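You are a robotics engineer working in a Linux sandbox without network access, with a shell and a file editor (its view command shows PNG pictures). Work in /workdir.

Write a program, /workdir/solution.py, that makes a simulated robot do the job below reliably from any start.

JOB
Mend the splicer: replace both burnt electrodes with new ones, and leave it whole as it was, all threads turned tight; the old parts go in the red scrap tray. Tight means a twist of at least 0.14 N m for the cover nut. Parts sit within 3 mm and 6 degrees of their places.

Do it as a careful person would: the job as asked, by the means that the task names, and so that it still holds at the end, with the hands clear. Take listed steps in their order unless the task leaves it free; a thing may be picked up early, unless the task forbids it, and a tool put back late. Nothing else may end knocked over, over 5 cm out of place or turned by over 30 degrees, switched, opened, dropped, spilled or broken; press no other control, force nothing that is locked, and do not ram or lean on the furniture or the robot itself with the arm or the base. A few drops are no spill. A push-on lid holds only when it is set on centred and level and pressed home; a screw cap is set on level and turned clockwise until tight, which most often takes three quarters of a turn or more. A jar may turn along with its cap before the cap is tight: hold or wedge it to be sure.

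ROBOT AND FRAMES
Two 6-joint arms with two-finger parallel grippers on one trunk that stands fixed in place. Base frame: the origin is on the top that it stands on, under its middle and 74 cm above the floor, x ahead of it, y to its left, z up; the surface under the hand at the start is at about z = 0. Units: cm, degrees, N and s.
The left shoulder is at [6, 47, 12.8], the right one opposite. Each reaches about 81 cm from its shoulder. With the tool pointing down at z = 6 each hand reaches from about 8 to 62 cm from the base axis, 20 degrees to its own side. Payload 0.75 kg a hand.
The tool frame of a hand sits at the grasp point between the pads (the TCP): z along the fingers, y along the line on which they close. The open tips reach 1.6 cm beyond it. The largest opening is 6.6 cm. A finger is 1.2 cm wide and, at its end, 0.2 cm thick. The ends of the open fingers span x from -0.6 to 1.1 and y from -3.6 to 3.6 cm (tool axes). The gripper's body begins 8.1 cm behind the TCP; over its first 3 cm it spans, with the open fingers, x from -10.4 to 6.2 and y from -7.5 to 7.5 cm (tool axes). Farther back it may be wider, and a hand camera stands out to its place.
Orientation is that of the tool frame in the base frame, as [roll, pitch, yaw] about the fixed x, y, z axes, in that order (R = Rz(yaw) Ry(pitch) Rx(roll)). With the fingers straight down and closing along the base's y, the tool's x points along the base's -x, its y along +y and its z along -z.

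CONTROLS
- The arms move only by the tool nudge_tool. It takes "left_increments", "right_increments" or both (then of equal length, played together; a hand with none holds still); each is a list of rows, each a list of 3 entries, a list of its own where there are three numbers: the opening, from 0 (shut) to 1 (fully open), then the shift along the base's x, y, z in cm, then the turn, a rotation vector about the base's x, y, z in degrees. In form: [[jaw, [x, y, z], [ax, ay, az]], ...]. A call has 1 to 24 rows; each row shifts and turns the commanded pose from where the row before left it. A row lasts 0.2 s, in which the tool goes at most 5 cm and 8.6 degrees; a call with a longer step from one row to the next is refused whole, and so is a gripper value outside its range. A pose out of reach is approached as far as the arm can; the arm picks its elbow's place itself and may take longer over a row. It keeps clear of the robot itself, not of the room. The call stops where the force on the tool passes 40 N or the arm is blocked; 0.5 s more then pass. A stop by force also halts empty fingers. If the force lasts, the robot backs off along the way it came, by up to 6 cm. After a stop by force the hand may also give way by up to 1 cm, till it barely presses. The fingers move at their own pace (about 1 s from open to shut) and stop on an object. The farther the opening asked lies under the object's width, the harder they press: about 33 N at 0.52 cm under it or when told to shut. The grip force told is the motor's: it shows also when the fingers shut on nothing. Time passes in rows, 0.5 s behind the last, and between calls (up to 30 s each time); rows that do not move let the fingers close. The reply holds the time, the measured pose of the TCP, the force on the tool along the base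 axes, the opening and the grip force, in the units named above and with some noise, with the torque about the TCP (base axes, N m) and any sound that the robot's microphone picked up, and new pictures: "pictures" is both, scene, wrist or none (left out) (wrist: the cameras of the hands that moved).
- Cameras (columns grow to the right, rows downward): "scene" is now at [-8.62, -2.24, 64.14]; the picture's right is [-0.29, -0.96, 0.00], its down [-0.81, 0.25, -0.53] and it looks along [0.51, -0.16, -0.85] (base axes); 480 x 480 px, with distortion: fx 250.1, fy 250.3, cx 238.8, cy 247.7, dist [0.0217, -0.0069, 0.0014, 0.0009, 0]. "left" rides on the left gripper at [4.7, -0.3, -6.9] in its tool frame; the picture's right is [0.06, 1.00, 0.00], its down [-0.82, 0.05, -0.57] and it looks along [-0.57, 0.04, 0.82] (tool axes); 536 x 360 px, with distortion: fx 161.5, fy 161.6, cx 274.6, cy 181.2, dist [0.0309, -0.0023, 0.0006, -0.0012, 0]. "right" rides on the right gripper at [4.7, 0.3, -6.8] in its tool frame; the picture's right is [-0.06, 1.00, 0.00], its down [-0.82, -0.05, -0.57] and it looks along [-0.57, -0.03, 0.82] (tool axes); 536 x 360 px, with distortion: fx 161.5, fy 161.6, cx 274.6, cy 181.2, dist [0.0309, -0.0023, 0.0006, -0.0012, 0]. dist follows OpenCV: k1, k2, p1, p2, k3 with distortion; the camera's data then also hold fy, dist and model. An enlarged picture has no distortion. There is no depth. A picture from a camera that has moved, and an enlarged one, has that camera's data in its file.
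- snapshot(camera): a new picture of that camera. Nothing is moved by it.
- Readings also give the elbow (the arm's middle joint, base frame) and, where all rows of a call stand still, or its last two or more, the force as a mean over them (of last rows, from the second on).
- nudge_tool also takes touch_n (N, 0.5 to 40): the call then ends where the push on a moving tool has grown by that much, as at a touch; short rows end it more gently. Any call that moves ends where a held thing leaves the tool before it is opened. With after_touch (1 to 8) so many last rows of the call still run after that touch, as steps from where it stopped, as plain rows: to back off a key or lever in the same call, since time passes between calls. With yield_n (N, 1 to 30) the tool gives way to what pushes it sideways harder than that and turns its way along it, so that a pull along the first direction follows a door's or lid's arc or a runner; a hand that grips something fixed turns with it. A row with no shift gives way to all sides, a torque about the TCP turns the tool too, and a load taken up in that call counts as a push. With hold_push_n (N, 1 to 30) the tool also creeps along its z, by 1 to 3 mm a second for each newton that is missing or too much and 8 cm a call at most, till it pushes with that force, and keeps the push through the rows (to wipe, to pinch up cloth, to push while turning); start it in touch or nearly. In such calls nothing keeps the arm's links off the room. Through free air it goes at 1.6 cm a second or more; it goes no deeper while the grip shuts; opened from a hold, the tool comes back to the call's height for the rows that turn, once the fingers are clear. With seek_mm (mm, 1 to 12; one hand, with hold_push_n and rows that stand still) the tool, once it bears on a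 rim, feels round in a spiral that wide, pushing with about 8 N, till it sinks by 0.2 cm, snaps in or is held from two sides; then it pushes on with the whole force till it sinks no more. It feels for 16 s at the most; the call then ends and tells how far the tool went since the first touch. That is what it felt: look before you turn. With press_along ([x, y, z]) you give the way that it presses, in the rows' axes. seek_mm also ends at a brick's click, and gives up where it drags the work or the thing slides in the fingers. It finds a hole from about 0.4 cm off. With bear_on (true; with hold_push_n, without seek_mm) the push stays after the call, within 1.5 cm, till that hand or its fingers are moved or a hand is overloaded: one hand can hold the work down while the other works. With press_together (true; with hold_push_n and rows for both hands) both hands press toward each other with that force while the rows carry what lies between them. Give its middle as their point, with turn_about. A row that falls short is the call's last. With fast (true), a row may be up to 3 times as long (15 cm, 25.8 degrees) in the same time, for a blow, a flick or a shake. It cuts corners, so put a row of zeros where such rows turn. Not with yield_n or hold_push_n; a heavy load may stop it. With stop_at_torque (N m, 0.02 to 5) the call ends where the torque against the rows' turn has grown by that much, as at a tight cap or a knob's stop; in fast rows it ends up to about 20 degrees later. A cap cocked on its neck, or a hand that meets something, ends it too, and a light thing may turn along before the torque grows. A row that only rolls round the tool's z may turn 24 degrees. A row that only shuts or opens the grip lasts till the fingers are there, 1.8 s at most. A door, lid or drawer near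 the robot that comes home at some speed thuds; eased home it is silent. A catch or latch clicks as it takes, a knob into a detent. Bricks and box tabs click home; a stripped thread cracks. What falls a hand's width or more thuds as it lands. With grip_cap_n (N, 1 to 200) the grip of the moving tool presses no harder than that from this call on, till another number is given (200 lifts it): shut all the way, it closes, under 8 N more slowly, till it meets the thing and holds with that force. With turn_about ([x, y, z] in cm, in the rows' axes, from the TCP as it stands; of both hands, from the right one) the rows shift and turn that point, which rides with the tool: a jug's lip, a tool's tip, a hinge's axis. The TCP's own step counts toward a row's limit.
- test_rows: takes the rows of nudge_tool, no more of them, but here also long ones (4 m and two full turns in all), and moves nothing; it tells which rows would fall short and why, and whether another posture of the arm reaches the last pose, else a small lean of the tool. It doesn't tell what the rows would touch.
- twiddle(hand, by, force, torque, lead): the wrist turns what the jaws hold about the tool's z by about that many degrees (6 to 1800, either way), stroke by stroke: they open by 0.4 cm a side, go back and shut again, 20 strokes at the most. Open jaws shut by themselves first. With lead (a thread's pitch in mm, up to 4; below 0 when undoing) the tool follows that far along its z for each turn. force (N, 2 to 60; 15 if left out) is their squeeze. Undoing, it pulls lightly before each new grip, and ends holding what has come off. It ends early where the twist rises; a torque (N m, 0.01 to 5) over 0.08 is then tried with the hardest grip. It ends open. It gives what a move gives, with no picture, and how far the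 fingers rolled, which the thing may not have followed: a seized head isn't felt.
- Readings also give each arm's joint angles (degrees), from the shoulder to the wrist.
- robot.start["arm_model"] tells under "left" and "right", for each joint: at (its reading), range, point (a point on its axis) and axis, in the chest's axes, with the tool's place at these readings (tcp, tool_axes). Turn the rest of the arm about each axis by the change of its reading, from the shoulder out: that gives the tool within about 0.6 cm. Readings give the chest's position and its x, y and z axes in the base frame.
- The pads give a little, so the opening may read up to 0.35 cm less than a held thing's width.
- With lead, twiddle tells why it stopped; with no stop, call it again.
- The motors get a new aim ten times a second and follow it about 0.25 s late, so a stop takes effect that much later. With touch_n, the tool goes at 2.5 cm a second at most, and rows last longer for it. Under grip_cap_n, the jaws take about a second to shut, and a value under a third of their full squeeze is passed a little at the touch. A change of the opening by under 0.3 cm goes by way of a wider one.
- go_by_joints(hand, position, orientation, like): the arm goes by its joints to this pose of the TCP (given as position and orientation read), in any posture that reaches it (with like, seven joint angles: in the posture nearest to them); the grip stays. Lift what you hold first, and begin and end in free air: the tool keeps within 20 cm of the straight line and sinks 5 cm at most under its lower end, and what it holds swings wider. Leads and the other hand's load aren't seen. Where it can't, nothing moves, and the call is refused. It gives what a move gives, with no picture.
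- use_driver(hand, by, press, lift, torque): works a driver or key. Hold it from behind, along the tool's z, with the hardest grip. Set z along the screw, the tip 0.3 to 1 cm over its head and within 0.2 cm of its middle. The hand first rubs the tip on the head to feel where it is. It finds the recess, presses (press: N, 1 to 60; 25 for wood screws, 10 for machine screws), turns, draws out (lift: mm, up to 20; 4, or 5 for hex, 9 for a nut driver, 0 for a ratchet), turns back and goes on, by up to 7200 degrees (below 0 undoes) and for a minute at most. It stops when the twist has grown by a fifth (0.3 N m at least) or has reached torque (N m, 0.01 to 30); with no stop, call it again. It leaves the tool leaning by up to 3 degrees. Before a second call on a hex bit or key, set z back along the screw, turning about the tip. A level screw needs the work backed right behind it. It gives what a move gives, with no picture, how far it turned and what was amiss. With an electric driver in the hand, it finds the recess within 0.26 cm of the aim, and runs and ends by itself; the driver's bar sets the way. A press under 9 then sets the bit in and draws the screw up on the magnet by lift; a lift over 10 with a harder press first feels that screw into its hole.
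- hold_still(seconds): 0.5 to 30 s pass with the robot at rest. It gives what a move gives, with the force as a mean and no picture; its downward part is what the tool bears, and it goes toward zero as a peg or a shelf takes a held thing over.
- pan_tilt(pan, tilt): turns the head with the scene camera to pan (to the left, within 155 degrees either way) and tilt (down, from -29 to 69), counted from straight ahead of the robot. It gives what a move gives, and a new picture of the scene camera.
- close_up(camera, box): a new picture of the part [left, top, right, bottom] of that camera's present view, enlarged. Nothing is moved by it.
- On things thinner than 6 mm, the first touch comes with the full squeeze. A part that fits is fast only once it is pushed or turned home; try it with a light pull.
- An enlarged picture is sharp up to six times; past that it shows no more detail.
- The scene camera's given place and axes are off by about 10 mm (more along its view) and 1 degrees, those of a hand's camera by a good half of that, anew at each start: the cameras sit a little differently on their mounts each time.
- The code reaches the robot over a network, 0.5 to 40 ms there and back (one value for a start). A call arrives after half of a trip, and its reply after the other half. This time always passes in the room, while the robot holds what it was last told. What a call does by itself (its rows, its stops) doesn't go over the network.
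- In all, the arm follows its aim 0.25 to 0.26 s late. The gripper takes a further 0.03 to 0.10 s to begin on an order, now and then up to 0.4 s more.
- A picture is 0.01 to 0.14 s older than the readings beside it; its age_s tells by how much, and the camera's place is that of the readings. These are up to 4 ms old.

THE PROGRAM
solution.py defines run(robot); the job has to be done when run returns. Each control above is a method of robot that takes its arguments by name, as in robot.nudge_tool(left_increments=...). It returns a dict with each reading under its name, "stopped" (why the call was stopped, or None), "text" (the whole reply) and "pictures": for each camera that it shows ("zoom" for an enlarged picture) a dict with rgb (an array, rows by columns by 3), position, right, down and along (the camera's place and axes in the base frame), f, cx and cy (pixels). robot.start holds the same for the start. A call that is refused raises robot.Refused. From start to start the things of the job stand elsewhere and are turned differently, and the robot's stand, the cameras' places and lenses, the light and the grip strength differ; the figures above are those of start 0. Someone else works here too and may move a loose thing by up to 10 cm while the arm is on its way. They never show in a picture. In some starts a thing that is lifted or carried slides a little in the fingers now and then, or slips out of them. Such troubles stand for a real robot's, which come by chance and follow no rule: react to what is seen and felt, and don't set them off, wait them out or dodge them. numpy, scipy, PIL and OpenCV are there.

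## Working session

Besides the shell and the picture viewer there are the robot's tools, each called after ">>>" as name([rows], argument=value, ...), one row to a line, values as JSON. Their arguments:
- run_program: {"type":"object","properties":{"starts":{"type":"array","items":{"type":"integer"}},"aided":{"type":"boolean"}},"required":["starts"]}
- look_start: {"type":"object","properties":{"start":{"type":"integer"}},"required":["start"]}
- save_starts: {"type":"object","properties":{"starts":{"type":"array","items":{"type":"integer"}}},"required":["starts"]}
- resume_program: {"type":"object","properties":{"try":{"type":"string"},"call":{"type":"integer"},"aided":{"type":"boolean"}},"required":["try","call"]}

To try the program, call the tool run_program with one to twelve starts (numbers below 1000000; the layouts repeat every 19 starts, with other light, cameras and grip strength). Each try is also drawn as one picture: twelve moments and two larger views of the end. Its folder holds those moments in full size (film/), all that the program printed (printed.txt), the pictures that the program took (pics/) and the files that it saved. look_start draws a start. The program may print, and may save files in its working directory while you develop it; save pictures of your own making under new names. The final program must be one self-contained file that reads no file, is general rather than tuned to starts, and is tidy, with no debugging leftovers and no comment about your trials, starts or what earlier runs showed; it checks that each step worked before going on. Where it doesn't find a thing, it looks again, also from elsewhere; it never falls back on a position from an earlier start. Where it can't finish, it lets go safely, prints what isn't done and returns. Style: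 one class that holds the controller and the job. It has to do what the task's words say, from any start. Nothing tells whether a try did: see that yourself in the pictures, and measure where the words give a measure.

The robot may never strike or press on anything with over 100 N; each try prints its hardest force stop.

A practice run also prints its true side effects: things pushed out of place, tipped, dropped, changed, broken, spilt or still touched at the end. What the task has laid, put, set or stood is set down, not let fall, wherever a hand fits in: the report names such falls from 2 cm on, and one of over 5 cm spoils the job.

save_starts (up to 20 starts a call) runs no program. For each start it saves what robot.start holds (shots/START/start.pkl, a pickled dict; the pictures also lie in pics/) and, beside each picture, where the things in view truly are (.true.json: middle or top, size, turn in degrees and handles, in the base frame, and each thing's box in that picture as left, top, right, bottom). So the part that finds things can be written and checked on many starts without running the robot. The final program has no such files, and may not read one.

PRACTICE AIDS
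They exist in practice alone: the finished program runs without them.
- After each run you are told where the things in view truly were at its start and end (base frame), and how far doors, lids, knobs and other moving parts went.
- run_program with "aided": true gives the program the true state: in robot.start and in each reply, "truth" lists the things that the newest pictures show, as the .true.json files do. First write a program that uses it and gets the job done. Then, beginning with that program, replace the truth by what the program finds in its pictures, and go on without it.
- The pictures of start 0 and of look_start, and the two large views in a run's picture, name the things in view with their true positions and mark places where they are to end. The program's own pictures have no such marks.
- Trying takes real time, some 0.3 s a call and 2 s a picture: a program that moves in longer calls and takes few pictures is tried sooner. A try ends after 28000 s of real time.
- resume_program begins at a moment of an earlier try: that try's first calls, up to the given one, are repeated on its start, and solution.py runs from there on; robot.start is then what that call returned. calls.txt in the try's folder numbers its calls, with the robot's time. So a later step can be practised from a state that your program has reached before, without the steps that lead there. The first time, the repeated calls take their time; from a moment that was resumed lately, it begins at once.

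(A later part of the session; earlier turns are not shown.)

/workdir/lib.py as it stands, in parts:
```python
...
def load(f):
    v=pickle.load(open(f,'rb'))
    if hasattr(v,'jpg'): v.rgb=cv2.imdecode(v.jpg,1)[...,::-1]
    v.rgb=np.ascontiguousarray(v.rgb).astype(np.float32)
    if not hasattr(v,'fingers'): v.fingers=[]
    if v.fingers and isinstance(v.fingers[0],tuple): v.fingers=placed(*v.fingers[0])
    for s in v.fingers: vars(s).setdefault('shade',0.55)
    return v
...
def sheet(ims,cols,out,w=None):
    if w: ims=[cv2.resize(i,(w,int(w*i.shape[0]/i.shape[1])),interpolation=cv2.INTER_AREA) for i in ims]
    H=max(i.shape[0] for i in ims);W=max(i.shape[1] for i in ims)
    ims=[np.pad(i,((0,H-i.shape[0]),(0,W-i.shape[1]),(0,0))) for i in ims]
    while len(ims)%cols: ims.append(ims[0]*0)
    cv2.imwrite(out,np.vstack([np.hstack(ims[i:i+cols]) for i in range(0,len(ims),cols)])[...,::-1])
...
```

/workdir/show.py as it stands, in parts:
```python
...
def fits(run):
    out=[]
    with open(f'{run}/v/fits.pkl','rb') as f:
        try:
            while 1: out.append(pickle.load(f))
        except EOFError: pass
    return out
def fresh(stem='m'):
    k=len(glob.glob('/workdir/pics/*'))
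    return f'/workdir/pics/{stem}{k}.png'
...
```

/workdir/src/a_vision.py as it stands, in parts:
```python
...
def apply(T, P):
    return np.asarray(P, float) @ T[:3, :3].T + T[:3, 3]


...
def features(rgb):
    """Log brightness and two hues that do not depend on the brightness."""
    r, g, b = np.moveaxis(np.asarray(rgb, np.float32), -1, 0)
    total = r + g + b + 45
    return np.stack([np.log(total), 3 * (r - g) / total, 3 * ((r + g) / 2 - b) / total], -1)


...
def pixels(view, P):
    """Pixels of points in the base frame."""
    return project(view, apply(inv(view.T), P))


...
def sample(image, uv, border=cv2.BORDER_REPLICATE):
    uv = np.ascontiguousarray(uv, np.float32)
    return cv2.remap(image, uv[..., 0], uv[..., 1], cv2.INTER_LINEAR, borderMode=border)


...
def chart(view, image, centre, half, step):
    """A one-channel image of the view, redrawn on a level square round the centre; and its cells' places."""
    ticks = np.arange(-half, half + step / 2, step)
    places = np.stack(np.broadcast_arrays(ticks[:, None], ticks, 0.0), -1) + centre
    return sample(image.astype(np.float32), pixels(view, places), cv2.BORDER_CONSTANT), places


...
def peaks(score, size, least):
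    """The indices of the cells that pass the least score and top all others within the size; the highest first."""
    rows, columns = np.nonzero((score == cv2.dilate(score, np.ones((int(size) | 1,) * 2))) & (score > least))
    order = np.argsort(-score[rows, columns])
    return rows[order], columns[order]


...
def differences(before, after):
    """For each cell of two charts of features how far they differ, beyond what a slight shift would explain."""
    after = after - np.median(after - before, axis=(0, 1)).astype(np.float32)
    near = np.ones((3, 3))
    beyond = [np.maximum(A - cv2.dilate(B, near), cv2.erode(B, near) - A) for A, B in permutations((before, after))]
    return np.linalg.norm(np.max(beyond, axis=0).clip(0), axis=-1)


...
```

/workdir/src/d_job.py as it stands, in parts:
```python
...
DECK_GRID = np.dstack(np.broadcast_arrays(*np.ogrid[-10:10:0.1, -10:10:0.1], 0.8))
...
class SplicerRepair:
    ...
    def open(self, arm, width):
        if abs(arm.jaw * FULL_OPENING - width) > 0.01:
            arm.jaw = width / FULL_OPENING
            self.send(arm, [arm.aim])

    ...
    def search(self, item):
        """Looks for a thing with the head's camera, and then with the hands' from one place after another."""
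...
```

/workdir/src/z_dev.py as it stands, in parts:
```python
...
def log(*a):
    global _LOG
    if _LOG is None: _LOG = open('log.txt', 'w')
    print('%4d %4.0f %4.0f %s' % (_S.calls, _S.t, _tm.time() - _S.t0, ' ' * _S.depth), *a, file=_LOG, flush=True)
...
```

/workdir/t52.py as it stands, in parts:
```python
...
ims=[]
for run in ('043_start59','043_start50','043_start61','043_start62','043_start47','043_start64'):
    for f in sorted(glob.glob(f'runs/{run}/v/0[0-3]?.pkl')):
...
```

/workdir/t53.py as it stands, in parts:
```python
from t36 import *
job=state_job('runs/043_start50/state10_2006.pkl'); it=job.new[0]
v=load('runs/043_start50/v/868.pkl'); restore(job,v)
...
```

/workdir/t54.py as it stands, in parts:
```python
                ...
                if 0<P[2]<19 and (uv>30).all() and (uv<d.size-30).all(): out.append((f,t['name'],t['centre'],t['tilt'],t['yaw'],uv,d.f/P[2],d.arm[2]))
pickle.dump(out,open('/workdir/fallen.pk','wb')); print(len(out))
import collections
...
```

```bash
cd /workdir; cat > t55.py <<'EOF'
from show import *
out=pickle.load(open('fallen.pk','rb')); ims=[]; seen={}
for f,name,c,tilt,yaw,uv,k,w in out:
    key=(f.split('/')[1],name,tuple(np.round(c)),round(tilt/20))
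    if k<18: continue
    seen[key]=seen.get(key,0)+1
    if seen[key]>(2 if tilt<170 else 1): continue
    v=load(f); h=3.2*k
    M=np.array([[200/(2*h),0,100-uv[0]*200/(2*h)],[0,200/(2*h),100-uv[1]*200/(2*h)]])
    im=cv2.warpAffine(v.rgb.astype(np.uint8),M,(200,200),flags=cv2.INTER_CUBIC)
    cv2.putText(im,'%s %s t%d z%.0f'%(f.split('/')[1][-2:],f.split('/')[-1][:-4],tilt,c[2]),(3,14),0,.45,(255,255,0),1); ims.append(im)
print(len(ims)); o=fresh(); sheet(ims[:54],9,o); print(o)
EOF
python3 t55.py
```

```text
56
/workdir/pics/m29.png
```

View /workdir/pics/m29.png

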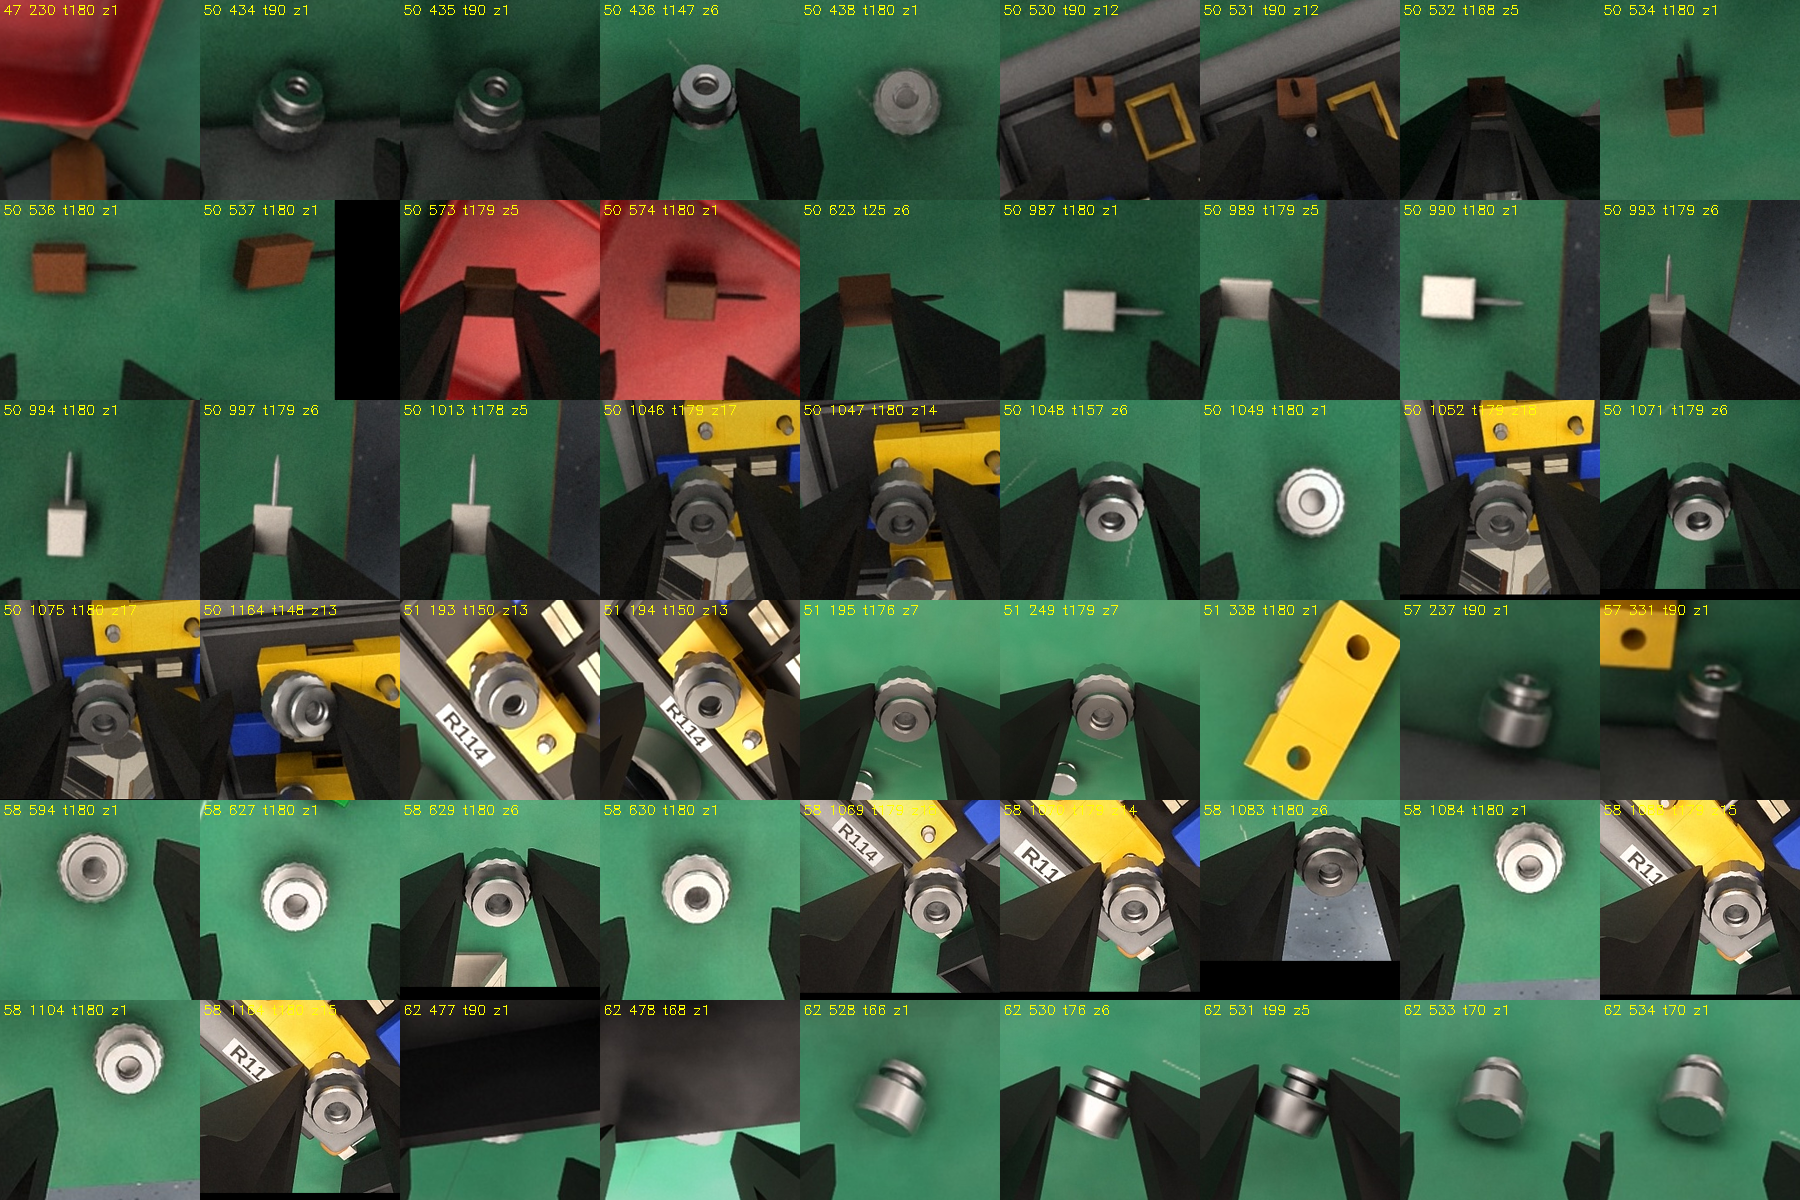

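```bash
cd /workdir; cat > t56.py <<'EOF'
from show import *
import re
def wides(run):
    out=[]
    for f in sorted(glob.glob(f'runs/{run}/v/*[0-9].pkl'),key=lambda f:(len(f),f)):
        d=pickle.load(open(f,'rb'))
        if d.arm is None and d.f<300: out.append((d.n,f))
    return out
def view_at(run,call):
    n=0
    for l in open(f'runs/{run}/log.txt'):
        m=re.search(r'chart v(\d+)',l)
        if m: n=int(m.group(1))
        if l.split() and l.split()[0].isdigit() and int(l.split()[0])>call: return n
ims=[]
for run,call,c in (('043_start61',590,(17.9,-4.8,1.1)),('043_start57',487,(18.7,10.9,1.1)),('043_start50',894,(41.7,-21.5,1.1)),('043_start62',940,(17.3,23.1,1.1)),('043_start60',491,(8.1,-15.6,.9)),('043_start47',722,(14.6,-15,.6))):
    W=wides(run); n=view_at(run,call); after=[w for w in W if w[0]>n][0]
    k=W.index(after); j=k
    while j and W[j][0]-W[j-1][0]<9: j-=1
    before=W[j-1]; print(run,before,after)
    A,B=load(before[1]),load(after[1])
    d=differences(*(features(cv2.GaussianBlur(v.rgb,(0,0),.7)) for v in (A,B)))
    uv=pixels(B,np.array(c)); print(np.percentile(d,[50,90,99]),d[int(uv[1])-6:int(uv[1])+7,int(uv[0])-6:int(uv[0])+7].max())
    D=cv2.cvtColor(np.uint8((d/.3).clip(0,1)*255),cv2.COLOR_GRAY2RGB); cv2.circle(D,tuple(int(x) for x in uv),10,(255,0,0))
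    ims+= [B.rgb.astype(np.uint8)[90:340],D[90:340]]
o=fresh(); sheet(ims,4,o); print(o)
EOF
python3 t56.py
```

```text
043_start61 (159, 'runs/043_start61/v/159.pkl') (191, 'runs/043_start61/v/191.pkl')
[0.   0.02 0.04] 0.9670015
043_start57 (96, 'runs/043_start57/v/096.pkl') (132, 'runs/043_start57/v/132.pkl')
[0.   0.02 0.05] 0.6759364
043_start50 (353, 'runs/043_start50/v/353.pkl') (386, 'runs/043_start50/v/386.pkl')
[0.   0.02 0.06] 0.093669415
043_start62 (395, 'runs/043_start62/v/395.pkl') (466, 'runs/043_start62/v/466.pkl')
[0.01 0.02 0.11] 1.0880755
043_start60 (149, 'runs/043_start60/v/149.pkl') (176, 'runs/043_start60/v/176.pkl')
[0.   0.01 0.04] 0.9694625
043_start47 (191, 'runs/043_start47/v/191.pkl') (206, 'runs/043_start47/v/206.pkl')
[0.   0.01 0.04] 0.046020806
/workdir/pics/m30.png
```

View /workdir/pics/m30.png

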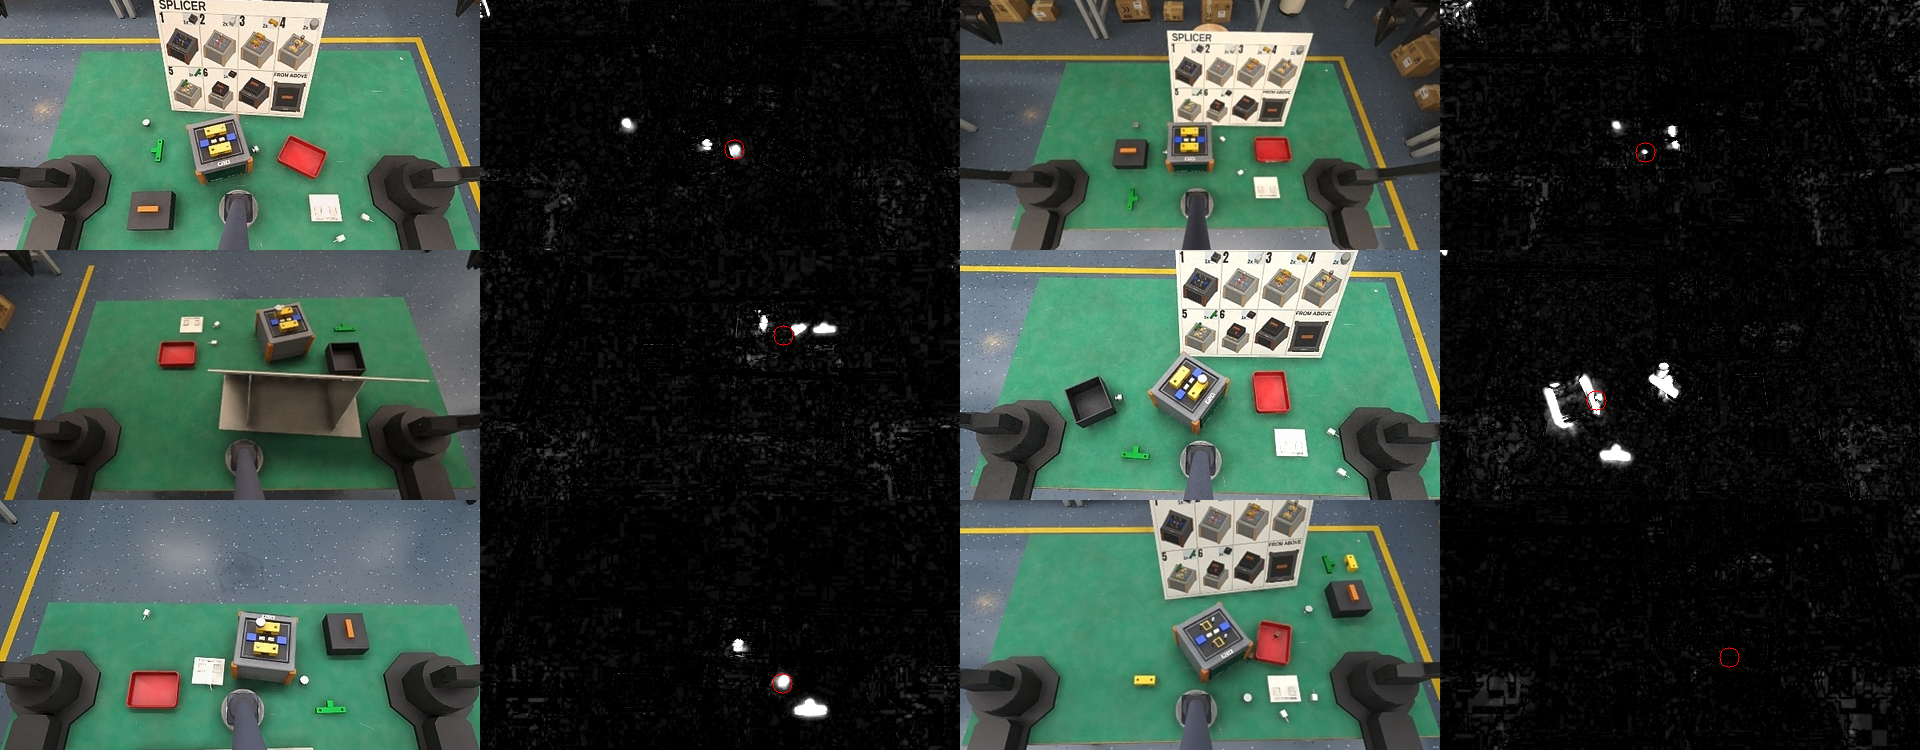

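```bash
cd /workdir; cat > t57.py <<'EOF'
from show import *
import re
ims=[]
def charts(run,call):
    first=last=None; L=open(f'runs/{run}/log.txt').read().splitlines()
    for i,l in enumerate(L):
        if not l.split() or not l.split()[0].isdigit(): continue
        if int(l.split()[0])>call: break
        m=re.search(r'chart v(\d+)',l)
        if '> move' in l: first=None
        if m:
            last=int(m.group(1)); first=first or last
    return [pickle.load(open(f'runs/{run}/v/chart{n:03d}.pk','rb')) for n in (first,last)]
for run,call in (('50',894),('57',487),('60',491),('61',590),('62',940),('47',253),('57',323),('50',1294),('63',1493),('63',1259),('59',1488),('51',560)):
    A,B=charts('043_start'+run,call)
    d=differences(A.chart,B.chart); ch=(d/.2).clip(0,1); ch[cv2.dilate(np.uint8(A.shown),np.ones((7,7)))>0]=0
    c2=(d/.6).clip(0,1)**2; c2[cv2.dilate(np.uint8(A.shown),np.ones((7,7)))>0]=0
    print(run,call,'peak %.2f'%cv2.GaussianBlur(ch,(0,0),5).max(),'strong %.2f'%cv2.GaussianBlur(c2,(0,0),5).max())
    g=lambda c: cv2.cvtColor(np.uint8((np.exp(c.chart[...,0])/3).clip(0,255)),cv2.COLOR_GRAY2RGB)
    D=cv2.cvtColor(np.uint8((d/.6).clip(0,1)*255),cv2.COLOR_GRAY2RGB); D[A.shown,2]=255
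    cv2.putText(D,f'{run} {call}',(3,14),0,.45,(255,255,0),1)
    ims.append(np.hstack([g(A),g(B),D]))
o=fresh(); sheet(ims,3,o); print(o)
EOF
python3 t57.py
```

```text
50 894 peak 0.91 strong 0.44
57 487 peak 0.79 strong 0.60
60 491 peak 1.00 strong 0.87
61 590 peak 0.99 strong 0.80
62 940 peak 0.70 strong 0.32
47 253 peak 0.09 strong 0.01
57 323 peak 0.88 strong 0.67
50 1294 peak 0.91 strong 0.78
63 1493 peak 0.94 strong 0.82
63 1259 peak 1.00 strong 1.00
59 1488 peak 0.95 strong 0.86
51 560 peak 0.00 strong 0.00
/workdir/pics/m31.png
```

View /workdir/pics/m31.png

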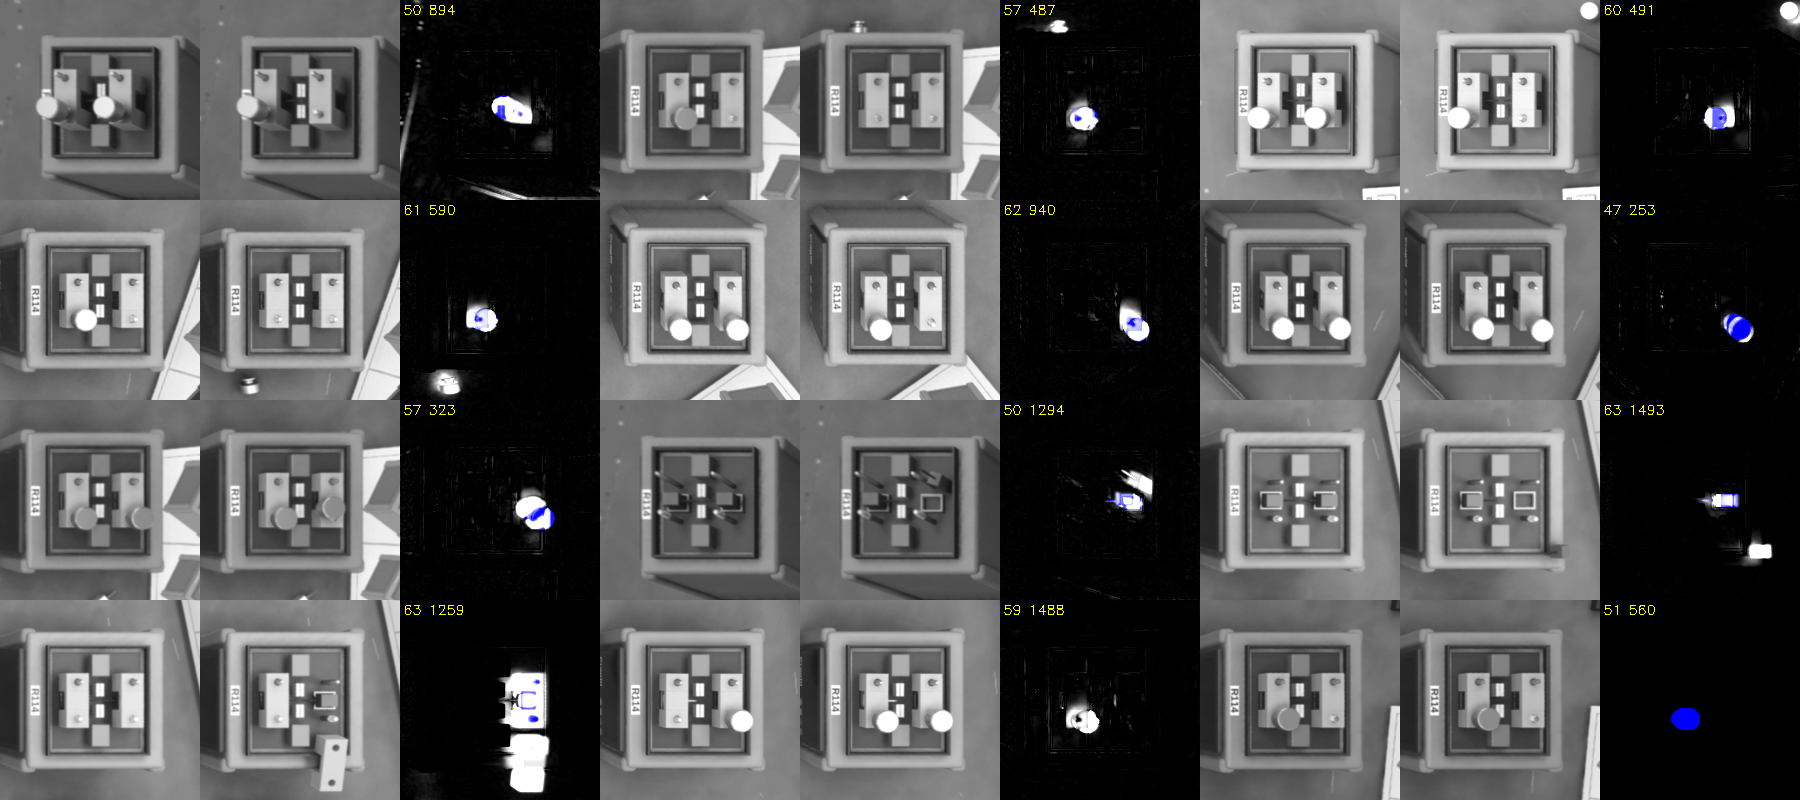

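```bash
cd /workdir; cat > t58.py <<'EOF'
from show import *
rows=[]
for run in sorted(glob.glob('runs/043_start*')):
    F=fits(run); done=set()
    for n,name,prior,spread,loose,T,q in F:
        if 'nut' not in name or q<.5 or spread[3] in (12,6) or T[2,2]<.95 or (n,name) in done: continue
        d=pickle.load(open(f'{run}/v/{n:03d}.pkl','rb'))
        if not d.arm or not d.truth: continue
        c=apply(T,(0,0,.9)); ts=[t for t in d.truth if t['name']=='cover nut' and 'centre' in t and np.linalg.norm(t['centre']-c)<2.6]
        if not ts: continue
        t=min(ts,key=lambda t:np.linalg.norm(t['centre']-c)); done.add((n,name))
        v=load(f'{run}/v/{n:03d}.pkl')
        a=np.linspace(-.62,.62,17); G=np.stack(np.broadcast_arrays(a[:,None],a,1.8),-1)
        L=sample(np.log(cv2.GaussianBlur(v.rgb,(0,0),1.0).sum(-1)+45),pixels(v,apply(T,G)))
        m=np.hypot(G[...,0],G[...,1])<.63
        A=np.c_[np.ones(m.sum()),G[m][:,:2]]
        res=L[m]-A@np.linalg.lstsq(A,L[m],rcond=None)[0]
        res2=(L-cv2.GaussianBlur(L,(0,0),2))[m]
        rows.append((t['tilt']>90,d.state[name][0] if name in d.state else None,res.std(),res2.std(),run[-2:],n,q))
for up in (False,True):
  for on in (None,'splicer','hand'):
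    r=[x for x in rows if x[0]==up and (x[1]==on or on=='hand' and x[1] in('left','right'))]
    if r: print(up,on,len(r),np.percentile([x[2] for x in r],[0,5,50,95,100]).round(3).tolist(),np.percentile([x[3] for x in r],[0,5,50,95,100]).round(3).tolist(), sorted(r,key=lambda x:x[3]*(1 if up else -1))[0][4:6])
EOF
python3 t58.py
```

```text
False None 58 [0.001, 0.001, 0.006, 0.039, 0.081] [0.001, 0.001, 0.003, 0.023, 0.038] ('62', 1293)
False splicer 70 [0.001, 0.002, 0.012, 0.036, 0.042] [0.001, 0.002, 0.007, 0.013, 0.014] ('47', 76)
False hand 58 [0.001, 0.015, 0.029, 0.065, 0.097] [0.002, 0.008, 0.015, 0.031, 0.039] ('60', 249)
True None 42 [0.165, 0.183, 0.271, 0.437, 0.452] [0.086, 0.135, 0.156, 0.223, 0.24] ('50', 439)
True hand 49 [0.161, 0.168, 0.264, 0.418, 0.447] [0.132, 0.137, 0.201, 0.256, 0.281] ('51', 213)
```

```bash
cd /workdir; cat >> t57.py <<'EOF'
print()
for run,call in (('50',894),('57',487),('60',491),('61',590),('62',940),('47',253),('57',323),('50',1294),('63',1493),('63',1259),('59',1488),('51',560),('47',722),('50',720),('57',815),('57',1031),('60',1299),('58',1398),('63',888),('51',903),('59',1764)):
    A,B=charts('043_start'+run,call)
    d=differences(A.chart,B.chart); near=cv2.distanceTransform(np.uint8(~A.shown),cv2.DIST_L2,3)/10
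    out=[]
    for k in (0.8,1.2):
        c=cv2.GaussianBlur(np.float32((d/np.interp(near,[2,3],[k,.3])).clip(0,1)**2*(near>.3)),(0,0),5); p=peaks(c,15,.08)
        out.append(' '.join('%s:%.2f'%(tuple(g[:2].round().astype(int).tolist()),s) for g,s in zip(DECK_GRID[p][:3],c[p])))
    print(run,call,' | '.join(out))
EOF
python3 t57.py | tail -21
```

```text
50 894 (10, 1):0.83 (4, -10):0.60 (2, 3):0.15 | (10, 1):0.83 (4, -10):0.60 (-10, -8):0.12
57 487 (-7, -4):0.71 | (-7, -4):0.71
60 491 (-9, 10):0.98 (1, 3):0.11 | (-9, 10):0.98
61 590 (8, -5):0.97 | (8, -5):0.97
62 940 (1, 2):0.26 | (1, 2):0.11
47 253  | 
57 323 (0, 2):0.69 | (0, 3):0.50
50 1294 (-2, 4):0.69 | (-2, 5):0.46
63 1493 (5, 6):0.89 | (5, 6):0.89
63 1259 (7, 3):1.00 (2, 1):0.16 (-1, 1):0.16 | (7, 3):1.00
59 1488 (2, -1):0.93 (0, 2):0.09 | (2, -1):0.93 (0, 2):0.09
51 560  | 
47 722 (4, -10):0.84 | (4, -10):0.84
50 720 (-8, 6):1.00 (-10, 6):0.98 (-1, 0):0.23 | (-8, 6):1.00 (-10, 6):0.98 (-1, 0):0.19
57 815 (-10, -7):1.00 | (-10, -7):1.00
57 1031 (7, -4):0.47 | (7, -4):0.47
60 1299  | 
58 1398 (2, 1):0.10 (-2, 1):0.10 | 
63 888  | 
51 903  | 
59 1764 (-3, 0):1.00 (-1, 1):1.00 (1, -3):1.00 | (-3, 0):1.00 (-1, 1):1.00 (1, -3):1.00
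```

```bash
cd /workdir && ls && wc -l src/*.py && cat build.sh && cat ed.py
```

```text
__pycache__
build.sh
ctl.py
ctl_old.py
dbg.py
dev.py
ed.py
ep.sh
ex.py
eyes.pkl
fallen.pk
kin.py
lg.sh
lib.py
models.py
mont.py
pics
plot.py
runs
shots
show.py
solution.py
src
src_v1
src_v2
start0
t1.py
t10.py
t11.py
t12.py
t13.py
t14.py
t15.py
t16.py
t17.py
t18.py
t19.py
t2.py
t20.py
t21.py
t22.py
t23.py
t24.py
t25.py
t26.py
t27.py
t28.py
t29.py
t3.py
t30.py
t31.py
t32.py
t33.py
t34.py
t35.py
t36.py
t37.py
t38.py
t39.py
t4.py
t40.py
t41.py
t42.py
t43.py
t44.py
t45.py
t46.py
t47.py
t48.py
t49.py
t5.py
t50.py
t51.py
t52.py
t53.py
t54.py
t55.py
t56.py
t57.py
t58.py
t6.py
t7.py
t8.py
t9.py
vis.py
  424 src/a_vision.py
  208 src/b_things.py
  132 src/c_arm.py
  914 src/d_job.py
  158 src/z_dev.py
 1836 total
#!/bin/bash
# build.sh final | build.sh dev [LAST] [RESUME]
cd /workdir; cat src/[a-d]_*.py > solution.py
if [ "$1" = dev ]; then cat src/z_dev.py >> solution.py; printf "LAST = %s\nRESUME = '%s'\n" "${2:-None}" "$3" >> solution.py; fi
python3 -m py_compile solution.py && wc -l solution.py
def sub(p,a,b,n=1):
    s=open(p).read(); assert s.count(a)>=1,(p,a); assert n==0 or s.count(a)==n,(p,a,s.count(a)); open(p,'w').write(s.replace(a,b))
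V,B,C,D,Z=['/workdir/src/'+x for x in ('a_vision.py','b_things.py','c_arm.py','d_job.py','z_dev.py')]
```

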